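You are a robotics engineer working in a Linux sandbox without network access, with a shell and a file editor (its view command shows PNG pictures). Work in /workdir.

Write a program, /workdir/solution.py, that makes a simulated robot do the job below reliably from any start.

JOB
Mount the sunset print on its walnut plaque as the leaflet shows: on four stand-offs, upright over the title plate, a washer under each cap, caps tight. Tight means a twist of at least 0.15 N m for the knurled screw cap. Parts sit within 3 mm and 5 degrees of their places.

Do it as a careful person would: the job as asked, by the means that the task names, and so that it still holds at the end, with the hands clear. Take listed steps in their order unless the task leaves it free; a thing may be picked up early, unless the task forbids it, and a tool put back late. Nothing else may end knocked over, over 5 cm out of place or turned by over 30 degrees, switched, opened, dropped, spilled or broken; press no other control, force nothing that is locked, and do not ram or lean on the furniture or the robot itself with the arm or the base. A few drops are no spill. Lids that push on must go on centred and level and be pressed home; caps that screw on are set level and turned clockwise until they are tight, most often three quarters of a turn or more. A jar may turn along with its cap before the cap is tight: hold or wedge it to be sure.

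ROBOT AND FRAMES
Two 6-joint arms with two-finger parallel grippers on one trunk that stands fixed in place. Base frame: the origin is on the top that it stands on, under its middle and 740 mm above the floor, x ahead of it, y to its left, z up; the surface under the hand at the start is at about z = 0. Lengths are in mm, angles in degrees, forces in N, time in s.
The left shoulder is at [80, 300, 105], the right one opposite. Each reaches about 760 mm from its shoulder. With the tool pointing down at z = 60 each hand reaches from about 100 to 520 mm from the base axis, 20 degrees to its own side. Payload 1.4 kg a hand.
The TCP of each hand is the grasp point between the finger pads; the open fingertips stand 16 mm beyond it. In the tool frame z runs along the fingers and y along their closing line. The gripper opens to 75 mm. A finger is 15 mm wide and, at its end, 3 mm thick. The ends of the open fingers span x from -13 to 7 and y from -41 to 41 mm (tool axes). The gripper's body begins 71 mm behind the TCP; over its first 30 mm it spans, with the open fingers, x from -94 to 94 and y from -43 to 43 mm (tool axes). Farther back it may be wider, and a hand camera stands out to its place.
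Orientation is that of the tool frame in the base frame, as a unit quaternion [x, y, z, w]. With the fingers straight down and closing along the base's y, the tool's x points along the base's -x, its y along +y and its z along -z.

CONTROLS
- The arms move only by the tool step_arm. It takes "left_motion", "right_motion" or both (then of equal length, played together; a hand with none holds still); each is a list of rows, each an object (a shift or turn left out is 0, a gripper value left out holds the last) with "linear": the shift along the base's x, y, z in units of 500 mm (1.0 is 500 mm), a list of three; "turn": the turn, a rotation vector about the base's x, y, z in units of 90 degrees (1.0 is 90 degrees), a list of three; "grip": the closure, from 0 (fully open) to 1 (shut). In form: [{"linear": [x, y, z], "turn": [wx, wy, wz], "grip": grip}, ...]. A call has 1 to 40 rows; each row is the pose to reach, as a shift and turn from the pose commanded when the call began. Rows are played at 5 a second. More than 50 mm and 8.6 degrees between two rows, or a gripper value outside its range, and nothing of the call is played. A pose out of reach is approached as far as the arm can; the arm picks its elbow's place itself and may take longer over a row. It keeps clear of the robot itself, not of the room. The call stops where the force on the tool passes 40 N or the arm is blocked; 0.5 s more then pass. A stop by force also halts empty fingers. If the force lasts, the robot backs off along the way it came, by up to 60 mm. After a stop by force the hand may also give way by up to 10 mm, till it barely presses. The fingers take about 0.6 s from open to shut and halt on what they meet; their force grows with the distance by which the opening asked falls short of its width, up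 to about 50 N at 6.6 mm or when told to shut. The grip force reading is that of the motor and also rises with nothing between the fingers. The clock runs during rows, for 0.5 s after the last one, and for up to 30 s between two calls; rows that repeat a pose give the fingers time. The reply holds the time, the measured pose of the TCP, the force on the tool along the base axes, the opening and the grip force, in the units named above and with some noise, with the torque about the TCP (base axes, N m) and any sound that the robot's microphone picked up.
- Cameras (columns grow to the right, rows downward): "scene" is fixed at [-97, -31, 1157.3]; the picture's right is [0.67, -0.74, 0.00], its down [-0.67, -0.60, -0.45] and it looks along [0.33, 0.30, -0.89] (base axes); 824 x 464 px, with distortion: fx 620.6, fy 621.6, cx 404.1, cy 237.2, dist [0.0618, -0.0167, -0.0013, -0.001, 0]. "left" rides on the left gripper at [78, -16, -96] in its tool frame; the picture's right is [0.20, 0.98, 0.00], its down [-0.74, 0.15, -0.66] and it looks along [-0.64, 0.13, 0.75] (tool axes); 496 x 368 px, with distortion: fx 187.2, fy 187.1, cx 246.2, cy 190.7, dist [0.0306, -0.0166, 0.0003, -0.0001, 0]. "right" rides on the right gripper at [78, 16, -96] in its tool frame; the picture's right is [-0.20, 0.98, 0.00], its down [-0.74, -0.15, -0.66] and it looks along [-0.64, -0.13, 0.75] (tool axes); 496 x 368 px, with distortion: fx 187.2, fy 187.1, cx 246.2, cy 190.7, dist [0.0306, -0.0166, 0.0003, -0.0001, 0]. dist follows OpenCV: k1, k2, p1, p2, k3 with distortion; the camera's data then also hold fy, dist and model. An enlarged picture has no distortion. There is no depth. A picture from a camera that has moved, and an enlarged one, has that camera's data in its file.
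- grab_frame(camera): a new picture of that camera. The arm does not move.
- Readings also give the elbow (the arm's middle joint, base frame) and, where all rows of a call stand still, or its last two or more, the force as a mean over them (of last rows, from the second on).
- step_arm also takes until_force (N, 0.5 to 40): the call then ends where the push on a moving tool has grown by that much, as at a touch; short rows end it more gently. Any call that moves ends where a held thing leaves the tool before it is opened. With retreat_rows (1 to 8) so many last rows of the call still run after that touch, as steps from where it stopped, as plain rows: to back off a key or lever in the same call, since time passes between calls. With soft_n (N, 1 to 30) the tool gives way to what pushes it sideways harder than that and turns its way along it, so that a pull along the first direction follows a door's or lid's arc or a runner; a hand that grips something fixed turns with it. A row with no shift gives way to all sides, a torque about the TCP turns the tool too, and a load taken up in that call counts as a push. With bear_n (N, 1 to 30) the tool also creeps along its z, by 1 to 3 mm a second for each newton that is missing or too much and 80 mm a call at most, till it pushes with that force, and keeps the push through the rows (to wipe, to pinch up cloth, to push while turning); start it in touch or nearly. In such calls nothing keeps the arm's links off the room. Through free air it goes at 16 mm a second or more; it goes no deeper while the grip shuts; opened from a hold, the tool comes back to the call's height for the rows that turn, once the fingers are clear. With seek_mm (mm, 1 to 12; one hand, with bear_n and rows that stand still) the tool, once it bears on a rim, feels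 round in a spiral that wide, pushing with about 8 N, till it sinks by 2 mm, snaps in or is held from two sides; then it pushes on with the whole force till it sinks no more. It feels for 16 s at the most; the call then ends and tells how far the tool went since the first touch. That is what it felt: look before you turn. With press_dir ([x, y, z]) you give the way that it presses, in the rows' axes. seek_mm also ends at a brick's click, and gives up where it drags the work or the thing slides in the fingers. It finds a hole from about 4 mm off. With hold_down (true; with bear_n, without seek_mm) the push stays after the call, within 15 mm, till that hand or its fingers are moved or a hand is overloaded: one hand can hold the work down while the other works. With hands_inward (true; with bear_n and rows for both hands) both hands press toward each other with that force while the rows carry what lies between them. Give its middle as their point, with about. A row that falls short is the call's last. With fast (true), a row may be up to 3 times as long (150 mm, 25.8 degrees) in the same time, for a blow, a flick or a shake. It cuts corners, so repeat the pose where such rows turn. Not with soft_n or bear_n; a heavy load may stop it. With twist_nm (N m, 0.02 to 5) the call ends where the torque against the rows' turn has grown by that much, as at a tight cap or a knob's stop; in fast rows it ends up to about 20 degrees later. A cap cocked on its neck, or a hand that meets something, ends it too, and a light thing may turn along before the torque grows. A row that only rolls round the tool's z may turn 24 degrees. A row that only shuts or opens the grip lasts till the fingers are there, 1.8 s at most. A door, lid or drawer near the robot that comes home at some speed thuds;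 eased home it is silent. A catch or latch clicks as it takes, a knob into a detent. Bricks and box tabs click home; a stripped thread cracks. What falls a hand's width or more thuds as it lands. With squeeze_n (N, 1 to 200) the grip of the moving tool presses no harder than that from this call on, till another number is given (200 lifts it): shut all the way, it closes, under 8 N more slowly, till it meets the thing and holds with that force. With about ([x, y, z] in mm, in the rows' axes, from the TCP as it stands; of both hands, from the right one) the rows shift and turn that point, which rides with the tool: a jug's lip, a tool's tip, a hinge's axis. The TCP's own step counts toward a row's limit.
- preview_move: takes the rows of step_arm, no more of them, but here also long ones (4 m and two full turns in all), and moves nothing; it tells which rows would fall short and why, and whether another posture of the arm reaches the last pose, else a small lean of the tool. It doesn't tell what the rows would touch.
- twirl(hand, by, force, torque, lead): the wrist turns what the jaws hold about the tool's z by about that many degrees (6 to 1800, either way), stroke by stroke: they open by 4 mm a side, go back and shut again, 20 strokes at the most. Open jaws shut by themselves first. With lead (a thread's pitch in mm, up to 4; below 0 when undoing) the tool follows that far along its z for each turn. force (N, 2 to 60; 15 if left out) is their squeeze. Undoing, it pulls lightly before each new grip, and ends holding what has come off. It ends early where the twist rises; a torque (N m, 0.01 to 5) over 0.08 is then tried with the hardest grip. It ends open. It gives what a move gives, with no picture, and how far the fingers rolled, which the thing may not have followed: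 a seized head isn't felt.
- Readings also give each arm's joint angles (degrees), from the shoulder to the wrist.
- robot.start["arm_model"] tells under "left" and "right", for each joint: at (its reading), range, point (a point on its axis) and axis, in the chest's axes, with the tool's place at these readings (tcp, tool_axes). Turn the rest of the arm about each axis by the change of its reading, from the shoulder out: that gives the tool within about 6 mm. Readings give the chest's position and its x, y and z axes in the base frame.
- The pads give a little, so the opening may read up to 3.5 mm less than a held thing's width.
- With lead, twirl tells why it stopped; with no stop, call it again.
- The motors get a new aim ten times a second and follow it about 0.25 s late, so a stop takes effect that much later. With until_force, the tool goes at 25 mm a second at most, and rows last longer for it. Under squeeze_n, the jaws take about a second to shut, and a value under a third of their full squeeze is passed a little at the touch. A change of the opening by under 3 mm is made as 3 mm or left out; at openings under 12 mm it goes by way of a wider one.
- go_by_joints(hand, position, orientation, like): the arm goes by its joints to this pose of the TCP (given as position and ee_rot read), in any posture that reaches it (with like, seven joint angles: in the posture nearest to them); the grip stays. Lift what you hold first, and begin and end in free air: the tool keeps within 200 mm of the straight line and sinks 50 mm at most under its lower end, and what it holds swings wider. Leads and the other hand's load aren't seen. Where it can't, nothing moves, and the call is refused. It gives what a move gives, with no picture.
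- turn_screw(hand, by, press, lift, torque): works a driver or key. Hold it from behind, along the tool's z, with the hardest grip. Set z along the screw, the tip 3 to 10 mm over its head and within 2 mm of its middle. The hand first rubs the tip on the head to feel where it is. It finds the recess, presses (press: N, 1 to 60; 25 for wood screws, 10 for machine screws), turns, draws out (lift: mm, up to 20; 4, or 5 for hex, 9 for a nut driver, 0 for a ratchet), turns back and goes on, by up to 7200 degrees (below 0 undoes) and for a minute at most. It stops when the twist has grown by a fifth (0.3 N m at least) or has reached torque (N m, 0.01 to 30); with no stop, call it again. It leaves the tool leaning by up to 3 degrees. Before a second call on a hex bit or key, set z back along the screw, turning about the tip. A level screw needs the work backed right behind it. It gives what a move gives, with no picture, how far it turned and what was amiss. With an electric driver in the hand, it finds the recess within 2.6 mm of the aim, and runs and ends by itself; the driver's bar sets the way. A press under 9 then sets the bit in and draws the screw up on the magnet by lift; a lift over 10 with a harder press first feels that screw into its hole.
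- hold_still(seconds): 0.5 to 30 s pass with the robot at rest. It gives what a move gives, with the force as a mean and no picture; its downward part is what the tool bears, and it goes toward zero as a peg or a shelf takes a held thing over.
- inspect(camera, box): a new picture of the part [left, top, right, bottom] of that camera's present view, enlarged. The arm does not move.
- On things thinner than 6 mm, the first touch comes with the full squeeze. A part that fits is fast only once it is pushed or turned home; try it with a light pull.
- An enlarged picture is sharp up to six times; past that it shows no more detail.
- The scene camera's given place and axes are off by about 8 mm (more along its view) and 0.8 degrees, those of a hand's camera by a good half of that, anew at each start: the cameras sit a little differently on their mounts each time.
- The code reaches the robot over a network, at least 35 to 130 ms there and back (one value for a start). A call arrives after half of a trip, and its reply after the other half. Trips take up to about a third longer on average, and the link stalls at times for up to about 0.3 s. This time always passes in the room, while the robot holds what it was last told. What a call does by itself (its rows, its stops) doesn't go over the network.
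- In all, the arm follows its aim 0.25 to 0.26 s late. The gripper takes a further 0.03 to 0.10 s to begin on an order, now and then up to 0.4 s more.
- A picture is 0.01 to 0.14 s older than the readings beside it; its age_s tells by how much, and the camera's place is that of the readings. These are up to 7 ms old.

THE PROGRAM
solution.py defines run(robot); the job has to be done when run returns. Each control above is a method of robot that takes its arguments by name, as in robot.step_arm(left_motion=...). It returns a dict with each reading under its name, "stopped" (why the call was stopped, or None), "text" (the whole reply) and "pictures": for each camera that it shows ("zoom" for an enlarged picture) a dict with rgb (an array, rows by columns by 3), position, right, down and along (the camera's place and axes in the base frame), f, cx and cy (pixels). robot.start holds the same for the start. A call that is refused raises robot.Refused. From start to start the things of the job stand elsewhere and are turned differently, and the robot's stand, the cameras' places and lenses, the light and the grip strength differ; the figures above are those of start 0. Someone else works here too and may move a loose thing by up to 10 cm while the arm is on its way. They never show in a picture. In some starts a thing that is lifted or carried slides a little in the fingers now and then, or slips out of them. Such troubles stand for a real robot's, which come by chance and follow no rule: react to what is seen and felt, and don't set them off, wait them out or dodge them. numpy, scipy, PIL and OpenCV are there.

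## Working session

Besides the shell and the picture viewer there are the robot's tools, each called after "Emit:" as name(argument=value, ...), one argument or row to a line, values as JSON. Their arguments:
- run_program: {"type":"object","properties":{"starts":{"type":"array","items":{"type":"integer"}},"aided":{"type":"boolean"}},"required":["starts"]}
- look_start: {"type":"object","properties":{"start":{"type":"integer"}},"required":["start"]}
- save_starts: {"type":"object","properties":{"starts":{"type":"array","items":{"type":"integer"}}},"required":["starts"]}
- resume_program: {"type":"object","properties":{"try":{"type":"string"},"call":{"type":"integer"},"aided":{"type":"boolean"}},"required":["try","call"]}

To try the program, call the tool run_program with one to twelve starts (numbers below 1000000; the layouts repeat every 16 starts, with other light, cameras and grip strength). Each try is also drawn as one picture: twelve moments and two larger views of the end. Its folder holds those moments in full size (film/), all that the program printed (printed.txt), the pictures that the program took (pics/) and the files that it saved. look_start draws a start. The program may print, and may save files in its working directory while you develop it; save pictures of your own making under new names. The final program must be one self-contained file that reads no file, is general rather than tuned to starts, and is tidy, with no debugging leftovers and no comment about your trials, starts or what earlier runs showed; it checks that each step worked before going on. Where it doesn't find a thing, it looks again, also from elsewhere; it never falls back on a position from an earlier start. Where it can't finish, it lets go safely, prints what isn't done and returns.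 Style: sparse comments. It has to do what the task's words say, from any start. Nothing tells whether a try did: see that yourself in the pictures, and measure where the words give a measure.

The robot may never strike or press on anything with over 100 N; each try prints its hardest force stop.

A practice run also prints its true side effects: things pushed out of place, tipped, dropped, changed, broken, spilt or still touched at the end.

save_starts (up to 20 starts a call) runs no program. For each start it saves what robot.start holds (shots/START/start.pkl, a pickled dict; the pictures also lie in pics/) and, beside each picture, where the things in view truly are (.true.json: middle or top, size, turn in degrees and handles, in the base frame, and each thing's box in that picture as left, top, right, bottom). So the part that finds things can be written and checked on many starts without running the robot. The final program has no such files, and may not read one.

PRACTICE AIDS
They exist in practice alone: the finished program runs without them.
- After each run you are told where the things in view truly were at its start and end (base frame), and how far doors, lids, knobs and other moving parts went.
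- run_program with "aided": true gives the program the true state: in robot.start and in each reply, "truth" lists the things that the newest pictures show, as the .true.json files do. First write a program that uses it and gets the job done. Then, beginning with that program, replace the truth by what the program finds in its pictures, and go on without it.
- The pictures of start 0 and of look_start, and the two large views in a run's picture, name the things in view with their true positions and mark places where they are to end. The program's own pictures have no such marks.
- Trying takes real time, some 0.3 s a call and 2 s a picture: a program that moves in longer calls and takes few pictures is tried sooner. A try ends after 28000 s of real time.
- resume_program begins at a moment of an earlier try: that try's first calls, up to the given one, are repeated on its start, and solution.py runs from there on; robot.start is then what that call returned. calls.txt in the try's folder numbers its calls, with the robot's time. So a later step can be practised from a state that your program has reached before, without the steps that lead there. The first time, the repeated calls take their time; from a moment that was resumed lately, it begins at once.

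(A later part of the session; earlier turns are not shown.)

```bash
cd /workdir && cat src/sheet.py src/caps.py src/job.py
```

```text
DEPTH, GAP, TILTS = 17., 22., (3., 6., 10., 14., 18., 24., 30.)
SHEET = vec(*((x, y, z) for x in np.linspace(-1, 1, 7) * PRINT[0] for y in np.linspace(-1, 1, 5) * PRINT[1] for z in (-1, 0)))


class Pinch:
    """A way to hold the print by its faces. T is the tool's pose in the print's frame."""

    def __init__(self, arm, edge, offset, angle, flip):
        E, z, y = pose(rz(90 * edge)), rz(angle) @ vec(1, 0, 0), UP * flip
        tip = vec(DEPTH - PRINT[edge % 2], offset, -.5)
        self.arm, self.T, self.spot = arm, E @ pose(np.c_[np.cross(y, z), y, z], tip - 16 * z), app(E, tip - 8 * z)
        self.cost, self.snags = (angle / 50) ** 2 + (offset / 70) ** 2 + 1.5 * (flip != arm.chain.sign), 0
        self.name = arm.side[0], edge, offset, angle, flip * arm.chain.sign  #D


class Sheet:
    """The print in the fingers. T is its pose in the tool frame."""
    weight, kind = .11, None

    def __init__(self, pinch, T):
        self.pinch, self.T, self.snags = pinch, T, 0

    def pose(self):
        return self.T

    def points(self):
        return app(self.T, SHEET)


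class Lie:
    """The print at P on a support of some size, over whose far edge it tips when lifted at a spot."""

    def __init__(self, P, support=None, size=HOLES[2]):
        self.P, self.support, self.size = P, P if support is None else support, size

    def hinge(self, spot):
        """That edge, as a pose with x away from the spot; None if the print would tip over a corner."""
        middle = app(inv(self.support), self.P[:3, 3])
        way = (middle - app(inv(self.support) @ self.P, spot))[:2]
        reach = (np.sign(way) * self.size[:2] - middle[:2]) / (way + 1e-9)
        k = int(np.where(reach > 0, reach, np.inf).argmin())
        if abs(middle[:2] + way * reach[k])[1 - k] > self.size[1 - k] - 8:
            return None
        return self.support @ pose(rz(90 * k + 180 * (way[k] < 0))) @ pose(p=(self.size[k], 0, middle[2] - 1))

    def stations(self, H, tilt, T, spot):
        """Tool poses: holding the tipped print, round the edge of the lying one, and drawn back from that."""
        tipped, normal = H @ pose(ry(tilt)) @ inv(H) @ self.P, self.P[:3, 2]
        held = tipped @ T
        flat = shifted(held, app(self.P, spot) - app(tipped, spot))
        return held, flat, shifted(flat, -27 * unit(flat[:3, 2] - normal * (normal @ flat[:3, 2])))


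class Mounting:
    """Brings the print from its rest onto the studs."""
    YAWS = np.arange(0., 360., 15.)

    def __init__(self, scene):
        self.scene, self.lie, self.table, self.then, self.retreat, self.lost = scene, None, None, None, None, False
        self.pinches = [Pinch(arm, edge, offset, angle, flip) for arm in scene.arms for edge in range(4)
                        for offset in ((-55, -28, 0, 28, 55) if edge % 2 else (-20, 0, 20))
                        for angle in range(-60, 61, 15) for flip in (1, -1)]

    def step(self):
        """Does what comes next. Tells whether the print is mounted."""
        arm = self.scene.holder()
        if self.lost:
            self.find()
        elif self.scene.mounted is not None:
            pass
        elif arm is None:
            self.take()
        elif self.then is None:
            self.hang(arm)
        else:
            self.lay_back(arm, self.then)
        return self.scene.mounted is not None

    def recover(self):
        if self.retreat:
            self.lost = self.scene.mounted is None
            self.retreat[0].grip(GAP, 3)
            self.draw_back()
        arm = self.scene.holder()
        self.scene.recover()
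        if arm:
            self.measure(arm, False)

    def on_studs(self, z=47., plaque=None):
        return Lie((self.scene.plaque.pose() if plaque is None else plaque) @ pose(p=vec(*SEAT[:2], z)))

    def on_rest(self, yaw):
        rest = self.scene.rest
        return Lie(pose(rz(yaw), rest[:3, 3] + PRINT[2] * UP), rest, REST)

    def lying(self):
        return self.lie or Lie(self.scene.print.pose(), self.scene.rest, REST)

    def furnish(self, arm):
        scene = self.scene
        scene.furnish(arm, idle=False)
        scene.room.blocks = [block for block in scene.room.blocks if block[1] is not PRINT]

    def effort(self, pinch, lie, scale=16.):
        """The cost of making or giving up this pinch, and the tilt that it takes."""
        H, best = lie.hinge(pinch.spot), (np.inf, None)
        if H is None or np.linalg.norm(app(lie.P @ pinch.T, Chain.HAND) - pinch.arm.chain.base) > 620:
            return best
        for tilt in TILTS:
            if (tilt / scale) ** 2 < best[0]:
                held, flat, back = lie.stations(H, tilt, pinch.T, pinch.spot)
                tools = flat, back, held, moved(flat, gap(back, flat) / 2), shifted(held, 25 * UP), shifted(back, 25 * UP)
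                best = min(best, ((tilt / scale) ** 2 + self.scene.strain(pinch.arm, tools, GAP, 2.5), tilt), key=lambda b: b[0])
        return best

    def efforts(self, lie, scale=16.):
        out = []
        for arm in self.scene.arms:
            self.furnish(arm)
            out += [self.effort(pinch, lie, scale)[0] for pinch in self.pinches if pinch.arm is arm]
        return np.array(out)

    def plan(self):
        """The best pinch, and the yaw at which to lay the print back on its rest for another one, if any."""
        own = vec(*(pinch.cost + 2 * pinch.snags for pinch in self.pinches))
        start, end = own + self.efforts(self.lying()), self.efforts(self.on_studs(), 12.)
        rest, yaws = end, [None] * len(end)
        if (start + end).min() > 6:
            if self.table is None:
                self.table = np.array([self.efforts(self.on_rest(yaw)) for yaw in self.YAWS])
            for _ in range(3):
                again = 2 + self.table + (self.table + own + rest).min(1)[:, None]
                rest = np.minimum(end, again.min(0))
            yaws = [None if e <= r else yaw for e, r, yaw in zip(end, rest, self.YAWS[again.argmin(0)])]
        best = int((start + rest).argmin())
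        print('print plan', self.pinches[best].name, yaws[best], f'{own[best]:.1f} {start[best]:.1f} {end[best]:.1f} {rest[best]:.1f}')  #D
        if not np.isfinite((start + rest)[best]):
            raise Setback('the print cannot be grasped where it lies')
        return self.pinches[best], yaws[best]

    def poses(self, pinch, lie, T, scale=16.):
        self.furnish(pinch.arm)
        tilt = self.effort(pinch, lie, scale)[1]
        if tilt is None:
            raise Setback('there is no room to hold the print there')
        return tilt, lie.stations(lie.hinge(pinch.spot), tilt, T, pinch.spot)

    def take(self):
        scene = self.scene
        pinch, self.then = self.plan()
        arm, pinch.snags = pinch.arm, pinch.snags + 1
        scene.park(scene.other(arm))
        tilt, (held, flat, back) = self.poses(pinch, self.lying(), pinch.T)
        scene.travel(arm, leaning(arm, shifted(back, 45 * UP)), GAP)
        if self.lie is None:
            before = scene.print.pose()
            fit = scene.follow(scene.print, arm.look())
            print('  print seen', fit and (fit.share(), gap(fit.T, before)))  #D
            if fit is None or stride(fit.T, before) > 12:
                self.lost = fit is None or stride(fit.T, before) > 25
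                raise Setback('the print is not where it was')
            held, flat, back = self.lying().stations(self.lying().hinge(pinch.spot), tilt, pinch.T, pinch.spot)
        arm.slide(back, within=2.)
        arm.slide(flat, within=2.)
        self.retreat = arm, back
        arm.slide(held, within=3.)
        arm.grip(0., 7, squeeze_n=200)
        print(f'  shut {arm.width:.1f} tilt {tilt}', gap(arm.tool(), held), arm.force)  #D
        arm.hold, self.retreat = Sheet(pinch, inv(pinch.T)), None
        if scene.print in scene.things:
            scene.things.remove(scene.print)
        arm.slide(shifted(arm.tool(), 30 * UP))
        self.measure(arm, False)
        pinch.snags -= 1

    def views(self, arm, P, plaque):
        """Pictures of the print near P from the hand and from overhead. If asked, they are tied together by the plaque."""
        scene = self.scene
        wide = arm.look()
        far = scene.overhead.zoom(scene.plaque.pose()[:3, 3] + 30 * UP if plaque else P[:3, 3], 420)
        seen = None
        if plaque:
            hide = [app(P, SHEET * (1.04, 1.06, 1.))]
            fits = [scene.plaque.watch(view.covered(hide), share=.5) for view in (far, wide)]
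            print('    plaque', [fit and (round(fit.share(), 2), int(fit.hits())) for fit in fits])  #D
            if not any(fits):
                scene.find_plaque(arm)
                raise Setback('the plaque is not where it was')
            seen = scene.plaque.pose()
            for view, fit in zip((far, wide), fits):
                view.source.place(view)
                if fit:
                    view.T = seen @ inv(fit.T) @ fit.view.T
        tool = wide.T @ inv(arm.lens())
        return [wide.bare().covered([app(tool, hull) for hull in hand_hulls(arm.width)]), far], tool, seen

    def measure(self, arm, plaque=True):
        """Finds how the print sits in the fingers. Gives the plaque's pose as the arm would have it."""
        hold = arm.hold
        views, tool, seen = self.views(arm, arm.tool() @ hold.T, plaque)
        P, spot = tool @ hold.T, app(tool @ hold.T, hold.pinch.spot)
        fit = None
        for turn in (0., 6., -6., 14., -14.):
            start = pose(p=spot) @ pose(rotv(turn * P[:3, 2])) @ pose(p=-spot) @ P
            tried = track(views, print_model, P, doubt((3., 3., 2.), (1., 1., 2.)) * (1 + turn ** 2 / 4), (20, 10, 5, 3, 2), start)
            fit = tried if fit is None or tried.hits() > fit.hits() else fit
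            if fit.share() > .65:
                break
        print(f'    sheet {fit.share():.2f} {fit.hits()}', gap(fit.T, P), f'{fit.spread(HOLES[2]):.2f}')  #D
        for view in views: arm.robot.stash('sheet', view, keep=True, P=fit.T, plaque=seen, stack=list(self.scene.stack))  #D
        if fit.share() < .4:
            arm.hold, self.lost = None, True
            raise Setback('the print is not in the fingers')
        hold.T = inv(tool) @ fit.T
        return None if seen is None else arm.tool() @ inv(tool) @ seen

    def carry(self, arm, T):
        goal = next((q for h in (35, 25, 15) if arm.chain.room(q := arm.solve(shifted(T, h * UP))) > 1), None)
        if goal is None:
            raise Setback('a pose is out of reach')
        self.scene.travel(arm, goal)

    def let_go(self, arm, flat, back):
        arm.hold, self.retreat = None, (arm, back)
        arm.grip(GAP, 3)
        arm.slide(flat, 5., within=2.5)

    def draw_back(self):
        (arm, back), self.retreat = self.retreat, None
        arm.slide(back, 8.)
        arm.follow([leaning(arm, shifted(back, 45 * UP))], 20.)

    def lay_back(self, arm, yaw):
        scene, lie = self.scene, self.on_rest(yaw)
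        tilt, (held, flat, back) = self.poses(arm.hold.pinch, lie, inv(arm.hold.T))
        self.carry(arm, held)
        arm.slide(shifted(held, 10 * UP), within=3.)
        arm.slide(held, 6.)
        self.let_go(arm, flat, back)
        self.lie = None
        scene.belief.reset(scene.print.at, (*lie.P[:2, 3], yaw), (4., 4., 3.))
        scene.things.append(scene.print)
        self.draw_back()
        scene.follow(scene.print, arm.look())
        print('  laid back', gap(scene.print.pose(), lie.P))  #D

    def hang(self, arm):
        """Threads the tipped print on the two far studs, then lowers its near edge."""
        scene, hold, pinch = self.scene, arm.hold, arm.hold.pinch
        tilt, _ = self.poses(pinch, self.on_studs(), pinch.T, 12.)
        level = self.on_studs()
        far = np.abs(app(inv(level.hinge(pinch.spot)) @ level.P, HOLES)[:, 0]) < 1

        def stations(z, plaque=None):
            lie = self.on_studs(z, plaque)
            return lie.stations(lie.hinge(pinch.spot), tilt, inv(hold.T), pinch.spot)

        def holes():
            return app(hold.T, HOLES[far] - .5 * UP)

        top = STUDS[0, 2]
        self.carry(arm, stations(top)[0])
        plaque = self.measure(arm)
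        for trial in (0., 0., 1.5, -1.5):
            aside = trial * level.hinge(pinch.spot)[:3, 0]
            arm.slide(stations(top + 8, plaque)[0], within=3.)
            for _ in range(3):
                arm.line_up(holes(), app(plaque, STUDS[far]) + aside, 7., .7)
                plaque = self.measure(arm)
                off = arm.misses(holes(), app(plaque, STUDS[far]) + aside)
                print('    off', off.round(1).tolist())  #D
                if np.linalg.norm(off[:, :2], axis=1).max() < 1.:
                    break
            arm.dip(holes().mean(0), top - 7.)
            plaque = self.measure(arm)
            off = app(arm.tool(), holes()) - app(plaque, STUDS[far])
            print('  dip', off.round(1).tolist(), arm.aim - arm.q, arm.force)  #D
            if off[:, 2].max() < -2.:
                break
            arm.dip(holes().mean(0), top + 8.)
        else:
            raise Setback('the print does not go on the studs')
        _, flat, back = stations(47., plaque)
        self.let_go(arm, flat, back)
        for _ in range(4):
            P = self.seated(arm, ~far)
            if scene.mounted is not None:
                break
            aside = (app(scene.plaque.pose(), STUDS) - app(P, HOLES))[~far].mean(0) * (1, 1, 0)
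            arm.slide(shifted(flat, 19 * UP), 6.)
            flat, back = (shifted(T, np.clip(aside, -4, 4)) for T in (flat, back))
            arm.slide(shifted(flat, 19 * UP), within=1.)
            arm.slide(flat, 5.)
        self.lie, self.retreat = Lie(P), (arm, back)
        self.draw_back()

    def seated(self, arm, near):
        """Finds the print on the studs, and notes it as mounted if it lies on the stand-offs."""
        fits, P = [], self.on_studs(SEAT[2]).P
        views, _, plaque = self.views(arm, P, True)
        for rise in (0., 11.3):
            axis = unit(np.cross(HOLES[near].mean(0), UP))
            start = P @ pose(rotv(axis * math.degrees(rise / np.linalg.norm(2 * HOLES[near].mean(0)))), UP * rise / 2)
            fits.append(track(views, print_model, start, doubt((1.5, 1.5, 1.), (1., 1., 1.5)), (10, 5, 3, 2)))
        fit = max(fits, key=Fit.hits)
        holes = app(inv(plaque) @ fit.T, HOLES) - STUDS
        print('  seated?', [(round(f.share(), 2), int(f.hits())) for f in fits], holes.round(1).tolist())  #D
        for view in views: arm.robot.stash('seated', view, keep=True, P=fit.T, plaque=plaque, stack=list(self.scene.stack))  #D
        if fit.share() > .5 and holes[:, 2].max() < -6 and np.abs(holes[:, :2]).max() < 2.5:
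            d = gap(inv(plaque) @ fit.T, pose(p=SEAT))
            self.scene.mounted = moved(pose(p=SEAT), np.clip(d, -.8, .8) * (1, 1, 0, 0, 0, .6))
            self.scene.stack = [SEAT[2]] * 4
        return fit.T

    def find(self):
        """Searches for the print, which may lie anyhow."""
        scene, best = self.scene, None
        if scene.print in scene.things:
            scene.things.remove(scene.print)
        seen = {arm: len(views) for arm, views in scene.views.items()}
        scene.search()
        views = [view for arm, n in seen.items() for view in scene.views[arm][n:]]
        for (x, y, yaw), _ in matches(views, print_pattern, 30., count=2):
            near = sorted(views, key=lambda v: math.dist(v.T[:2, 3], (x, y)))[:3]
            for z, lean in itertools.product((41., 22.), (vec(0, 0, 0), *(15 * circle(4)))):
                T = pose(rz(yaw) @ rotv(lean), (x, y, z))
                fit = track(near, print_model, T, doubt((15., 15., 15.), 10.), (24, 14, 8, 4, 2))
                best = fit if best is None or fit.hits() > best.hits() else best
        print(f'  found print {best.share():.2f} {best.hits()}', best.T[:3, 3], best.T[:3, 2])  #D
        if best.share() < .55 or best.hits() < 60:
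            raise Setback('the print is not to be seen')
        self.lost, self.lie, P = False, Lie(best.T), best.T
        if P[2, 2] > .999 and abs(P[2, 3] - PRINT[2]) < 3 and scene.support(P[:3, 3]) != PLAQUE[2]:
            self.lie, self.table = None, None
            scene.belief.reset(scene.print.at, (*P[:2, 3], heading(P[:3, 0])), (2., 2., 1.))
            scene.things.append(scene.print)
            if not within(app(inv(scene.rest), P[:3, 3]), REST):
                scene.rest = pose(scene.rest[:3, :3], (*P[:2, 3], 0.))


class Caps(Hardware):
    """Sets the caps on the studs and screws them down."""
    START, HOME, WIDE = 52.6, 49., 34.

    def __init__(self, scene):
        super().__init__(scene, CAP)
        self.loose = None

    def step(self):
        if self.loose is None:
            super().step()
        else:
            self.tighten(self.loose)
            self.loose = None
        return not self.studs and self.loose is None

    def check(self, arm, k):
        self.studs.remove(k)
        self.loose, self.scene.stack[k] = k, self.START + CAP.height / 2

    def around(self, k, yaw, lean=0., z=51.5):
        R = down(yaw, lean)
        return pose(R, vec(*self.scene.stud(k)[:2], z) - R @ PAD)

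    def arc(self, arm, k, lean):
        """The longest run of yaws, clockwise, through which this arm can turn the cap."""
        self.scene.furnish(arm, self.scene.stud(k), idle=False)
        best, run, roll = [], [], None
        for yaw in range(720, 0, -10):
            T = self.around(k, yaw, lean)
            if self.scene.strain(arm, [T], self.WIDE, 4.) > 1.2:
                run = []
                continue
            roll, last = arm.solve(T)[5], roll
            run = (run if run and abs(roll - last) < 40 else []) + [yaw]
            best = max(best, run, key=len)
        spare = max(0, len(best) - 17) // 2
        return best[spare:spare + 17]

    def height(self, arm, k):
        """How high the cap's middle stands, if the cap is seen on the stud."""
        scene = self.scene
        wide, close = arm.look(), arm.zoom(scene.stud(k), 80)
        plaque = scene.follow(scene.plaque, wide, close)
        if plaque is None:
            scene.find_plaque(arm)
            raise Setback('the plaque is not where it was')
        close = close.bare()
        arm.place(close)
        close = close.covered(arm.hulls(), .3)
        T = pose(p=vec(*app(plaque.T, STUDS[k])[:2], scene.stack[k] - CAP.height / 2))
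        fit = track([close], CAP.model, T, doubt((.4, .4, 3.), .5), (20, 10, 5, 2))
        arm.robot.stash('cap', close, T=fit.T, kind='cap', plaque=plaque.T)  #D
        print(f'    cap {fit.share():.2f} z {fit.T[2, 3] - app(plaque.T, STUDS[k])[2] + STUDS[k, 2]:.2f}', gap(fit.T, T)[:2], f'plaque {plaque.share():.2f}', scene.belief.x[scene.plaque.at])  #D
        return fit.T[2, 3] - app(plaque.T, STUDS[k])[2] + STUDS[k, 2]

    def tighten(self, k):
        scene = self.scene
        ways = [(arm, lean, self.arc(arm, k, lean)) for arm in scene.arms for lean in (0., 12., -12.)]
        arm, lean, yaws = max(ways, key=lambda w: min(len(w[2]), 15) - abs(w[1]) / 3 - 2 * (w[0] in scene.parked))
        print('tighten', k, arm.side, lean, yaws[:1], len(yaws))  #D
        if len(yaws) < 4:
            raise Setback('there is no room to turn a cap')
        scene.park(scene.other(arm))
        scene.travel(arm, leaning(arm, self.around(k, yaws[0], lean, 80.)), self.WIDE)
        self.height(arm, k)
        for stroke in range(14):
            arm.slide(self.around(k, yaws[0], lean), within=1.5)
            self.height(arm, k)
            arm.grip(0., 6, squeeze_n=20)
            path = [arm.solve(self.around(k, yaw, lean, 50.)) for yaw in np.arange(yaws[0], yaws[-1] - 1, -5.)]
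            stopped = None
            try:
                arm.follow(path, 45., twist_nm=.22)
            except Stopped as why:
                stopped = why
            o = arm.robot.log[-1]['out']  #D
            print(f'  stroke {stroke} w {arm.width:.1f} turned {wrap(yaws[0] - heading(-arm.tool()[:3, 0]) - 90) + 90:.0f}', stopped, arm.aim - arm.q, arm.force, o[arm.side + '_ft_torque'], app(arm.tool(), PAD) - scene.stud(k))  #D
            arm.grip(self.WIDE, 3)
            now = yaws[0] + wrap(heading(-arm.tool()[:3, 0]) - yaws[0] + 90) - 90
            arm.follow([arm.solve(self.around(k, yaw, lean)) for yaw in np.linspace(now, yaws[0], 24)], 45.)
            if stopped and self.height(arm, k) < self.HOME + .8:
                break
        scene.stack[k] = self.HOME + CAP.height / 2
        arm.slide(shifted(arm.tool(), 30 * UP))


class Survey:
    """Finds the plaque, the print, the board and the small parts."""

    def __init__(self, scene):
        self.scene, self.todo = scene, list(scene.arms)

    def step(self):
        scene = self.scene
        if self.todo:
            scene.survey(self.todo[0])
            scene.park(self.todo.pop(0))
            return False
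        if not (scene.plaque.known and scene.print.known):
            scene.search()
            return False
        scene.rest = shifted(scene.print.pose(), -PRINT[2] * UP)
        view = scene.overhead.look()
        for thing in sorted(scene.things, key=lambda thing: -thing.known * thing.shown(view)):
            if thing.known:
                fit = thing.watch(view)
                print('  overhead', thing.top, scene.belief.x[thing.at], fit and (round(fit.share(), 2), int(fit.hits())))  #D
        print('  parts', [(p.kind.name[0], *p.middle[:2].round().astype(int).tolist(), round(float(max(p.votes.values())), 1)) for p in scene.parts], 'wall', scene.room.wall)  #D
        return True

    def recover(self):
        self.scene.recover()


def carry_out(stage, setbacks=10):
    """Runs a stage to its end. Gives the last setback if it cannot be finished."""
    trouble, last = False, 'the parts were not found'
    for _ in range(30):
        try:
            if trouble:
                trouble = False
                stage.recover()
            stage.scene.robot.checkpoint(type(stage).__name__, STATE)  #D
            if stage.step():
                return None
        except (Setback, stage.scene.robot.Refused) as why:
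            trouble, last, setbacks = True, why, setbacks - 1
            print('SETBACK', why, traceback.extract_tb(why.__traceback__)[1:][-3:] and [f.name for f in traceback.extract_tb(why.__traceback__)[1:]])  #D
            if setbacks < 0:
                break
    return last


def finish(scene, stages):
    global STATE  #D
    STATE = scene, stages  #D
    while stages and not (why := carry_out(stages[0][1])):
        stages.pop(0)
        if len(stages) < UNTIL: return  #D
    if stages:
        print(f'Not done: {", ".join(name for name, _ in stages)} ({why}).')
    for arm in scene.arms:
        scene.park(arm)


def run(robot):
    scene = Scene(robot)
    finish(scene, [('finding the parts', Survey(scene)), ('the stand-offs', Hardware(scene, BARREL)),
                   ('the print', Mounting(scene)), ('the washers', Hardware(scene, WASHER)), ('the caps', Caps(scene))])
```

```bash
cd /workdir && cat exp/base.py exp/full.py exp/upto.py res.sh dev.py world.py show.py ed.py
```

```text
import pickle,time,traceback,os,io,sys,glob
np.set_printoptions(precision=2,suppress=True,linewidth=170)
class Log:
    def __init__(s,robot):
        s.r=robot; s.log=[]; s.start=robot.start; s.Refused=robot.Refused; s.tag=None; s.truth={}; s.keep=[]
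        s.log.append(dict(name='start',args={},out={k:v for k,v in robot.start.items() if k!='pictures'},tag=None)); s.first=0; s.imgs={}
    def __getattr__(s,n):
        def f(**k):
            try: o=getattr(s.r,n)(**k)
            except s.Refused as e:
                s.log.append(dict(name=n,args=k,out=None,tag=str(e)));print('  ! refused',e);raise
            for t in o.get('truth') or []: s.truth[(t['name'],tuple(t['centre']))]=t
            s.log.append(dict(name=n,args=k,out={a:b for a,b in o.items() if a!='pictures'},tag=s.tag))
            if o['stopped'] or 'out of reach' in o['text']: print('  !',s.n(),n,o['stopped'],[l[:200] for l in o['text'].split('\n') if 'reach' in l])
            for l in o['text'].split('\n'):
                if 'sound' in l or 'heard' in l: print('  ~',s.n(),l[:150])
            return o
        return f
    def n(s): return s.first+len(s.log)-1
    def stash(s,tag,v,keep=False,**k):
        if not keep: v.source.place(v)
        d={a:b for a,b in v.__dict__.items() if a not in('source','img','rgb','open')}
        d['jpg']=cv2.imencode('.png',v.rgb)[1];d['mask']=cv2.imencode('.png',v.open.astype(np.uint8))[1]
        s.keep.append(dict(tag=tag,view=d,lens=v.source.lens() if hasattr(v.source,'lens') else None,call=s.n(),**k))
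    def save(s):
        pickle.dump(s.log,open('log.pkl','wb'));pickle.dump((s.keep,list(s.truth.values())),open('keep.pkl','wb'))
    def names(s): return {id(v):k for k,v in globals().items() if isinstance(v,(type,Kind,type(run))) and getattr(v,'__module__',None)==run.__module__ or k in('PRINT','UP')}
    def checkpoint(s,tag,state):
        names=s.names()
        class P(pickle.Pickler):
            def persistent_id(_,o):
                if o is s: return 'robot'
                if isinstance(o,np.ndarray) and o.dtype==np.uint8 and o.ndim==3:
                    if id(o) not in s.imgs:
                        s.imgs[id(o)]=(o,f'ck_img{len(s.imgs)}.png');cv2.imwrite(s.imgs[id(o)][1],o)
                    return s.imgs[id(o)][1]
                return names.get(id(o))
        S=state[0] if isinstance(state,tuple) else state
        with open(f'ck_{s.n()}_{tag}.pkl','wb') as f: P(f).dump(state)
        if tag!=s.tag: print(f'== {tag} call {s.n()} cpu {time.process_time():.0f}')
        s.tag=tag
    def restore(s,path):
        class U(pickle.Unpickler):
            def persistent_load(_,k): return s if k=='robot' else cv2.imread(os.path.dirname(path)+'/'+k) if k.endswith('.png') else globals()[k]
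        s.first=int(os.path.basename(path).split('_')[1])
        return U(open(path,'rb')).load()
def _get(v):
    d=dict(v.__dict__);del d['img'];d['open']=np.packbits(v.open>0);return d
def _set(v,d):
    v.__dict__.update(d)
    if 'img' not in d: v.img=(v.rgb*v.gain).astype(np.float32);v.open=np.unpackbits(v.open)[:v.h*v.w].reshape(v.h,v.w).astype(np.float32)
def _copy(v):
    c=View.__new__(View);c.__dict__.update(v.__dict__);return c
View.__getstate__,View.__setstate__,View.__copy__=_get,_set,_copy
real_run=globals().get('run')
def run(robot):
    r=Log(robot)
    try: main(r)
    finally: r.save()
def show(tag,o): print('>>',tag,'|',' / '.join(l for l in o['text'].split('\n') if not l.startswith(('right_','chest','left_elbow','left_joint','left_ee','left_pos')))[:500])
UNTIL=0
def main(r): real_run(r)
UNTIL=3
def main(r): real_run(r)
#!/bin/bash
# ./res.sh RUN CALL [UNTIL]: build a solution that resumes from the checkpoint of that call
cd /workdir; f=$(ls /workdir/runs/$1/ck_$2_*.pkl | tail -1)
cat > exp/res.py <<F
UNTIL=${3:-0}
def main(r): finish(*r.restore('$f'))
F
./build.sh res; echo $f
import json,pickle,glob,os,sys,time
for f in 'kin cam edge things belief arm find parts room scene hands sheet caps'.split()+os.environ.get('MORE','').split():
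    exec(compile(open(f'/workdir/src/{f}.py').read(),f'/workdir/src/{f}.py','exec'))
from tile import tile
np.set_printoptions(precision=2,suppress=True,linewidth=170)
def loadpic(path):
    d=json.load(open(path[:-4]+'.json'));d['rgb']=cv2.imread(path)[:,:,::-1].copy();return d
def load(path): return View(loadpic(path))
def draw(v,T,model,z=2,im=None,col=(255,255,0)):
    if im is None: im=cv2.resize((v.rgb[:,:,::-1]*(.6+.4*v.open[...,None])).astype(np.uint8),None,fx=z,fy=z,interpolation=cv2.INTER_CUBIC)
    eye=app(inv(T),v.T[:3,3])
    for e in model(eye,v):
        if not len(e.P):continue
        P,_=e.seen_from(eye);px=v.pix(app(inv(v.T)@T,P))
        for p in px[v.clear(px)]: cv2.circle(im,tuple(np.round(((p+.5)*z-.5)*16).astype(int).tolist()),14,col,-1,cv2.LINE_AA,4)
    return im
class Fake: pass
def survey_data(d):
    """arms and views of a logged survey run"""
    L=pickle.load(open(d+'/log.pkl','rb'));r=Fake();r.start=dict(L[0]['out']);r.start['pictures']={c:loadpic(f'{d}/pics/000_{c}.png') for c in ('left','right')}
    B=Belief();arms={s:Arm(r,s,B) for s in ('left','right')};views={s:[arms[s].make_view(r.start['pictures'][s])] for s in arms}
    files={s:sorted(glob.glob(f'{d}/pics/*_{s}.png'))[1:] for s in arms};cmd={s:a.chain.fk(a.q) for s,a in arms.items()};truth={}
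    for e in L:
        for t in e['out'].get('truth') or []: truth[(t['name'],tuple(t['centre']))]=t
        if e['name']=='step_arm':
            for s,a in arms.items():
                if s+'_motion' in e['args']:
                    w=e['args'][s+'_motion'][-1];cmd[s]=moved(cmd[s],np.r_[vec(*w['linear'])*500,vec(*w['turn'])*90]);a.aim=a.chain.ik(cmd[s]);a.note(e['out'])
        if e['name']=='grab_frame':
            s=e['args']['camera'];p=loadpic(files[s].pop(0));a=arms[s];a.q=a.chain.ik(View(p).T@inv(a.mount));views[s].append(a.make_view(p))
    return r,B,arms,views,list(truth.values())
def unstash(k):
    v=View.__new__(View);v.__dict__.update(k['view']);v.rgb=cv2.imdecode(v.jpg,1);v.open=cv2.imdecode(v.mask,0).astype(np.float32);v.img=(v.rgb*v.gain).astype(np.float32);return v
# offline scene from the truth of a layout
class W: pass
def truth_of(s):
    T={}
    for f in glob.glob(f'shots/{s}/pics/*.true.json')+glob.glob(f'shots/{s}/*.true.json'):
        d=json.load(open(f))
        for t in (d if isinstance(d,list) else d.get('things',d)): T[(t['name'],tuple(t['centre']))]=t
    for f in glob.glob(f'runs/01[012]_start{s}/keep.pkl'):
        for t in pickle.load(open(f,'rb'))[1]:
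            if not any(n==t['name'] and np.linalg.norm(np.subtract(c,t['centre']))<110*('cap' not in n and 'barrel' not in n and 'washer' not in n)+15 for n,c in T): T[(t['name'],tuple(t['centre']))]=t
    return list(T.values())
def world(s):
    r=Fake();r.start=pickle.load(open(f'shots/{s}/start.pkl','rb'));S=Scene(r);T=truth_of(s)
    S.belief.x[S.left.at[:9]]=0;S.belief.x[S.right.at[:9]]=0
    for th,n in((S.plaque,'walnut plaque'),(S.board,'hardware board'),(S.print,'sunset metal print')):
        for t in T:
            if t['name']==n: S.belief.x[th.at]=(*t['centre'][:2],t['yaw']);th.known=True
    for t in T:
        for k in(BARREL,WASHER,CAP):
            if k.name in t['name'] and t['size'][0]<25:
                p=Part(vec(*t['centre']));p.votes[k]=1.;p.tilt=t['tilt'];S.parts.append(p)
    R=S.room;R.wall=S.print.pose()[1,3]+275;R.open=R.open*0+99
    Ls=[t for t in T if t['name']=='leaflet'];ys=R.grid.xy[0,:,1];fr=0*ys+720
    for t in Ls: fr[np.abs(ys-t['centre'][1])<226]=t['centre'][0]-100
    R.fronts=fr;S.leaf=[t['centre'][:2] for t in Ls]
    for a in S.arms: a.q=a.aim=vec(-75.*a.chain.sign,-6.,106.,76.,0.,-60.*a.chain.sign)
    return S
import sys
exec(open('/workdir/dev.py').read())
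def keep(run): return pickle.load(open(f'/workdir/runs/{run}/keep.pkl','rb'))[0]
def pic(k,z=1.5):
    v=unstash(k);t=k['tag']
    K={'barrel':BARREL,'washer':WASHER,'cap':CAP}
    im=None
    if t in('examine','check','cap'): im=draw(v,k['T'],K[k['kind']].model,z)
    if t=='sight':
        im=draw(v,k['plaque'],lambda e,w:plaque_model(e,w,k['stack'],k['mounted']),z) if k['plaque'] is not None else draw(v,np.eye(4),lambda e,w:[],z)
        w=v.bare();w.T=k['lens'];im=draw(w,k['H'],K[k['kind']].model,z,im,(0,0,255))
    if t in('sheet','seated'):
        im=draw(v,k['P'],print_model,z)
        if k['plaque'] is not None: im=draw(v,k['plaque'],lambda e,w:plaque_model(e,w,k['stack'],None),z,im,(0,0,255))
    if im is None: im=draw(v,np.eye(4),lambda e,w:[],z)
    return im
if __name__=='__main__':
    Ks=[k for k in keep(sys.argv[1]) if k['tag'] in sys.argv[2].split(',')]
    print([(i,k['call']) for i,k in enumerate(Ks)])
    if len(sys.argv)>3:
        idx=eval('np.r_['+sys.argv[3]+']');cols=int(sys.argv[4]) if len(sys.argv)>4 else 3
        tile([pic(Ks[i]) for i in idx],cols,'/workdir/v/a.png',1700,[f"{i} {Ks[i]['tag']} {Ks[i]['call']}" for i in idx])
def sub(path, a, b, n=1):
    s=open(path).read()
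    assert a in s, (path, a)
    open(path,'w').write(s.replace(a,b) if n==0 else s.replace(a,b,n))
def cut(path, a, b, new):
    s=open(path).read(); i=s.index(a); j=len(s) if b is None else s.index(b,i)
    open(path,'w').write(s[:i]+new+s[j:])
```

```bash
cd /workdir && ls runs | tail -5; ls runs/020*/ | grep -v '^ck_' ; grep -n '' runs/020*/printed.txt | sed -n '1,140p' | cut -c1-200
```

```text
019_start0
019_start13
019_start14
020_start0
021_start0
calls.txt
film
film.png
keep.pkl
log.pkl
obs.pkl
pics
printed.txt
solution.py
1:== Survey call 0 cpu 1
2:  overhead 20.0 [298.29 422.18 -90.75] (np.float64(0.99), 398)
3:  overhead 41.0 [376.74 709.25 -85.44] (np.float64(0.99), 153)
4:  overhead 8.0 [336.77 162.43 -78.94] (np.float64(1.0), 120)
5:  parts [('b', 152, 253, 1.5), ('c', 156, 76, 1.7), ('b', 336, 209, 1.9), ('b', 470, 284, 1.4), ('w', 266, 227, 1.8), ('w', 274, 176, 2.1), ('c', 488, 139, 1.2), ('w', 286, 125, 1.6), ('b', 397, 9, 
6:== Hardware call 23 cpu 8
7:pick barrel left [470.4  284.26   9.5 ] 0.6 of 4
8:  seen barrel 0.95 [0.61 3.09 0.06] [0.   0.01 1.  ]
9:  shut 19.8 [-0.33  0.43 -0.93 -0.02  0.22 -0.03] [ 1.  -0.8 -0.5]
10:seat 1 90 -0.4
11:    held 0.88 [-0.9   0.86 10.46] [ 0.54  0.86 -0.61] -0.0
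12:    plaque 0.93 318 [-0.06 -0.16 -0.22] miss [-5.95 -2.84 20.94]
13:    held 0.97 [-0.96  0.89 10.83] [ 0.47  0.89 -0.24] 0.1
14:    plaque 0.88 276 [-0.5  -0.13 -0.22] miss [0.59 0.23 5.31]
15:    held 0.95 [-0.85  0.89 10.83] [ 0.59  0.89 -0.24] 0.1
16:    plaque 0.84 262 [-0.28  0.01 -0.05] miss [0.05 0.13 4.41]
17:  dip 6.2 [-0.17  0.88  0.6  -0.44  0.61  0.67] [-0.4  0.5  1.7]
18:  check 0.83 [-0.23  0.13  0.13  0.11 -0.33 -0.11]
19:pick barrel left [335.59 208.52  17.5 ] 0.5 of 3
20:  seen barrel 0.00 [ 15.08 -22.68  -0.01] [0. 0. 1.]
21:SETBACK the barrel is not where it was ['step', 'pick', 'examine']
22:pick barrel left [320.91 160.89  17.5 ] 0.3 of 3
23:  seen barrel 0.95 [ 0.19 -0.21  1.35] [0.   0.01 1.  ]
24:  shut 19.8 [-1.46 -0.06 -1.28  0.17  0.37  0.13] [ 2.8  0.3 -0.2]
25:seat 0 330 0.4
26:    held 1.00 [-0.84  0.93 10.55] [ 0.95  0.93 -0.16] 0.4
27:    plaque 0.79 286 [1.27 0.63 1.03] miss [-4.15 -2.25 16.32]
28:    held 0.97 [-0.84  0.8  10.64] [ 0.94  0.8  -0.07] 0.4
29:    plaque 0.74 213 [0.28 0.74 1.01] miss [ 0.42 -0.3   3.13]
30:  dip 7.1 [-0.43  0.89  0.37 -0.29 -0.73  0.59] [-1.1 -0.4  1.1]
31:  check 0.78 [ 0.82 -0.11  1.4   0.2   0.25 -0.19]
32:pick barrel left [397.39   8.91   9.5 ] 0.7 of 2
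33:  seen barrel 0.85 [2.14 2.87 2.86] [0.01 0.02 1.  ]
34:  shut 18.9 [-1.99  0.59 -1.86  0.2   0.26 -0.22] [-2.9  2.3  1.8]
35:seat 2 90 -1.3
36:    held 0.88 [-0.84  0.75 10.19] [0.25 0.75 0.06] -1.2
37:    plaque 0.92 263 [-0.42 -1.26 -0.14] miss [-3.56  0.31 18.03]
38:    held 0.90 [-1.    0.81 10.45] [0.1  0.81 0.32] -1.2
39:    plaque 0.88 197 [-0.43 -0.32 -0.08] miss [-0.16 -0.58  3.7 ]
40:  dip 6.9 [-0.35  0.74  0.62 -0.42  0.38 -0.63] [0.3 0.3 1.3]
41:  check 0.88 [-1.41 -0.34  0.38  0.17 -0.24 -0.27]
42:pick barrel left [151.85 253.22   9.5 ] 1.0 of 1
43:  seen barrel 0.95 [-0.46  2.23  0.77] [0.   0.01 1.  ]
44:  shut 18.9 [-0.25 -0.02  0.4  -0.04 -0.73 -0.22] [0.2 0.5 3.4]
45:seat 3 315 1.0
46:    held 0.98 [-0.65  0.77 12.16] [ 0.44  0.77 -0.26] 1.0
47:    plaque 0.74 227 [1.05 0.31 0.28] miss [-3.   -1.56 16.07]
48:    held 1.00 [-0.71  0.7  12.25] [ 0.38  0.7  -0.17] 1.0
49:    plaque 0.70 182 [1.02 0.07 0.32] miss [0.29 0.11 3.26]
50:  dip 5.5 [-0.22  1.1   0.01 -0.15 -0.53  0.5 ] [-1.3 -0.7  0.3]
51:  check 0.88 [ 1.77 -0.08  1.14  0.32 -0.36  0.26]
52:== Mounting call 143 cpu 16
53:print plan ('l', 1, 28, 0, 1.0) None 0.2 0.9 0.9 0.9
54:  print seen None
55:SETBACK the print is not where it was ['step', 'take']
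56:search 1
57:  found print 0.95 211 [374.68 709.26  41.63] [ 0.01 -0.03  1.  ]
58:print plan ('l', 1, 55, 0, 1.0) None 0.6 1.0 0.9 0.9
59:  print seen (np.float64(0.8214285714285714), array([-0.38,  1.99,  1.45,  0.25, -0.06, -2.46]))
60:SETBACK the print is not where it was ['step', 'take']
61:print plan ('l', 1, 28, 0, 1.0) None 2.2 2.6 0.9 0.9
62:  print seen (np.float64(0.8631578947368421), array([ 0.34,  0.89,  1.85,  0.32, -0.06, -0.34]))
63:  shut 0.6 tilt 10.0 [-0.8   2.02  2.55  0.8  -0.05  0.25] [-0.7  5.4 -1.5]
64:    sheet 0.58 154 [  1.21 -10.18  -2.07  -0.86  -0.35   1.58] 0.29
65:    plaque [(np.float64(0.79), 91), (np.float64(0.73), 147)]
66:    sheet 0.58 143 [-0.71  2.81  1.46  1.27 -0.1  -0.05] 0.28
67:    line_up gave up [[0.55 1.96 2.02]
68: [0.   1.88 8.74]]
69:    plaque [(np.float64(0.9), 104), (np.float64(0.71), 61)]
70:    sheet 0.46 124 [ 0.56 -0.6   0.47 -0.35 -0.1  -0.02] 0.37
71:    off [[0.2, -1.8, 4.2], [0.2, 0.1, 10.0]]
72:    plaque [(np.float64(0.92), 101), (np.float64(0.62), 55)]
73:    sheet 0.48 130 [ 0.12 -0.11 -0.23  0.26  0.26 -0.06] 0.31
74:    off [[-0.0, 0.8, 2.5], [0.2, 1.1, 9.3]]
75:    plaque [(np.float64(0.97), 99), (np.float64(0.69), 60)]
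76:    sheet 0.52 141 [ 0.09  0.29 -0.06 -0.08  0.01  0.04] 0.28
77:    off [[0.8, 0.1, 3.2], [0.4, 1.0, 9.1]]
78:    plaque [(np.float64(0.92), 152), (np.float64(0.55), 48)]
79:    sheet 0.63 172 [ 0.57  0.3   0.2   0.28 -0.61  0.09] 0.25
80:  dip [[0.9, -1.7, -2.0], [0.8, -1.8, -7.1]] [-0.48  1.29  0.16  1.3   0.37  0.25] [-0.9 -0.2  3.3]
81:    line_up gave up [[-0.27  0.52  1.74]
82: [-0.54  0.97  6.24]]
83:    plaque [(np.float64(0.94), 101), (np.float64(0.57), 46)]
84:    sheet 0.49 131 [ 0.35  0.57 -0.37 -0.28  0.48  0.12] 0.32
85:    off [[0.5, 2.3, 1.7], [0.3, 2.1, 8.4]]
86:    line_up gave up [[ 0.1  -0.63  4.97]
87: [-0.42  2.53  8.87]]
88:    plaque [(np.float64(0.95), 110), (np.float64(0.56), 45)]
89:    sheet 0.45 120 [-0.7  -0.06  0.1   0.05  0.16 -0.2 ] 0.31
90:    off [[-1.3, 0.4, 1.3], [-0.4, 0.0, 7.8]]
91:    line_up gave up [[0.35 2.85 0.89]
92: [0.16 1.41 9.93]]
93:    plaque [(np.float64(0.92), 110), (np.float64(0.65), 52)]
94:    sheet 0.46 125 [ 0.59  0.14 -0.14  0.12 -0.05  0.24] 0.32
95:    off [[0.3, -3.6, 2.9], [0.1, -2.0, 6.3]]
96:    plaque [(np.float64(0.94), 159), (np.float64(0.52), 44)]
97:    sheet 0.49 132 [-0.67  0.08  0.35  0.16 -0.25 -0.  ] 0.29
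98:  dip [[-0.2, -1.7, -2.9], [-0.7, -1.7, -7.3]] [-0.36  1.12 -0.48  0.91  0.11 -0.9 ] [-0.4 -0.7  1.8]
99:    plaque [(np.float64(0.97), 172), (np.float64(0.64), 53)]
100:  seated? [(np.float64(0.51), 140), (np.float64(0.41), 109)] [[2.2, -0.8, -8.1], [2.2, -0.4, -9.9], [2.0, -0.4, -8.3], [2.0, -0.9, -6.5]]
101:== Hardware call 392 cpu 32
102:pick washer left [264.78 228.32  18.5 ] 2.4 of 4
103:  seen washer 0.91 [-1.43 -3.96  0.02] [ 0. -0.  1.]
104:  shut 18.9 [-0.34  1.02 -0.06  0.21 -0.16 -0.12] [ 2.2 -0.2  0.3]
105:seat 1 90 0.1
106:    held 0.89 [ 0.57  0.69 10.  ] [ 0.63  0.69 -0.94] -0.4
107:    plaque 0.91 221 [ 0.42 -0.9   0.65] miss [-3.86 -1.73 19.58]
108:    held 0.85 [ 0.48  0.68 10.03] [ 0.54  0.68 -0.91] -0.3
109:    plaque 0.90 176 [-0.45 -0.55  0.54] miss [ 0.94 -0.24  4.08]
110:    held 0.76 [0.51 0.68 9.98] [ 0.57  0.68 -0.96] -0.3
111:    plaque 0.89 173 [-0.54 -0.32  0.5 ] miss [-0.    0.16  3.86]
112:  dip 5.9 [ 0.19  0.87  0.24 -0.14  0.62  0.73] [-0.2 -1.7  1.4]
113:  check 0.46 [-0.03 -0.    0.04  0.14  0.1  -0.  ]
114:pick washer left [275.15 177.93  18.5 ] 2.1 of 3
115:  seen washer 0.88 [-2.3  -5.4   0.34] [ 0. -0.  1.]
116:  shut 18.9 [-1.02 -0.63 -0.37 -0.12  0.08 -0.22] [ 3.2 -2.2 -0.7]
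117:seat 0 330 -0.1
118:    held 0.85 [-3.17  0.75 10.59] [-1.27  0.75 -0.03] -0.0
119:    plaque 0.88 223 [0.49 0.72 0.83] miss [-2.66 -0.98 14.66]
120:    held 0.94 [-3.2   0.74 10.62] [-1.3   0.74 -0.01] -0.0
121:    plaque 0.91 245 [0.31 0.92 0.82] miss [-0.09 -0.07  4.1 ]
122:  dip 6.7 [ 0.27  1.33  0.42 -0.2  -0.54  0.81] [ 0.4 -1.3  5.6]
123:  check 0.74 [ 0.34  0.31  0.34 -0.03 -0.24 -0.  ]
124:pick washer left [283.78 120.86  18.5 ] 2.4 of 2
125:  seen washer 0.91 [-0.02  1.89  0.73] [-0.    0.01  1.  ]
126:  shut 20.1 [ 0.65 -1.45  1.43 -0.25 -0.07 -0.33] [ 0.1 -0.3  0.9]
127:seat 2 90 -0.2
128:    held 0.79 [ 1.05  0.73 12.14] [ 0.72  0.73 -0.28] -0.3
129:    plaque 0.85 195 [ 0.08  0.87 -0.07] miss [-2.77 -4.31 17.08]
130:    held 0.86 [ 1.1   0.73 12.14] [ 0.76  0.73 -0.29] -0.3
131:    plaque 0.86 183 [-0.18  1.12 -0.07] miss [ 0.29 -0.6   2.81]
132:    held 0.87 [ 1.13  0.73 12.15] [ 0.79  0.73 -0.27] -0.4
133:    plaque 0.84 181 [-0.19  0.93 -0.16] miss [-0.09 -0.1   4.26]
134:  dip 6.8 [ 0.38  0.95  0.3  -0.23  0.7  -0.66] [0.2 0.3 0.9]
135:  check 0.79 [-1.54  0.58 -0.05 -0.09  0.05  0.  ]
136:pick washer left [294.53  73.17  18.5 ] 2.5 of 1
137:  seen washer 0.91 [-1.87 -2.36  1.19] [ 0.   -0.01  1.  ]
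138:  shut 20.1 [-0.72 -0.2  -0.7  -0.06  0.15 -0.07] [ 1.3 -1.7  0.2]
139:seat 3 315 -0.3
140:    held 0.92 [-1.8   0.78 10.12] [-0.25  0.78 -0.17] -0.3
```

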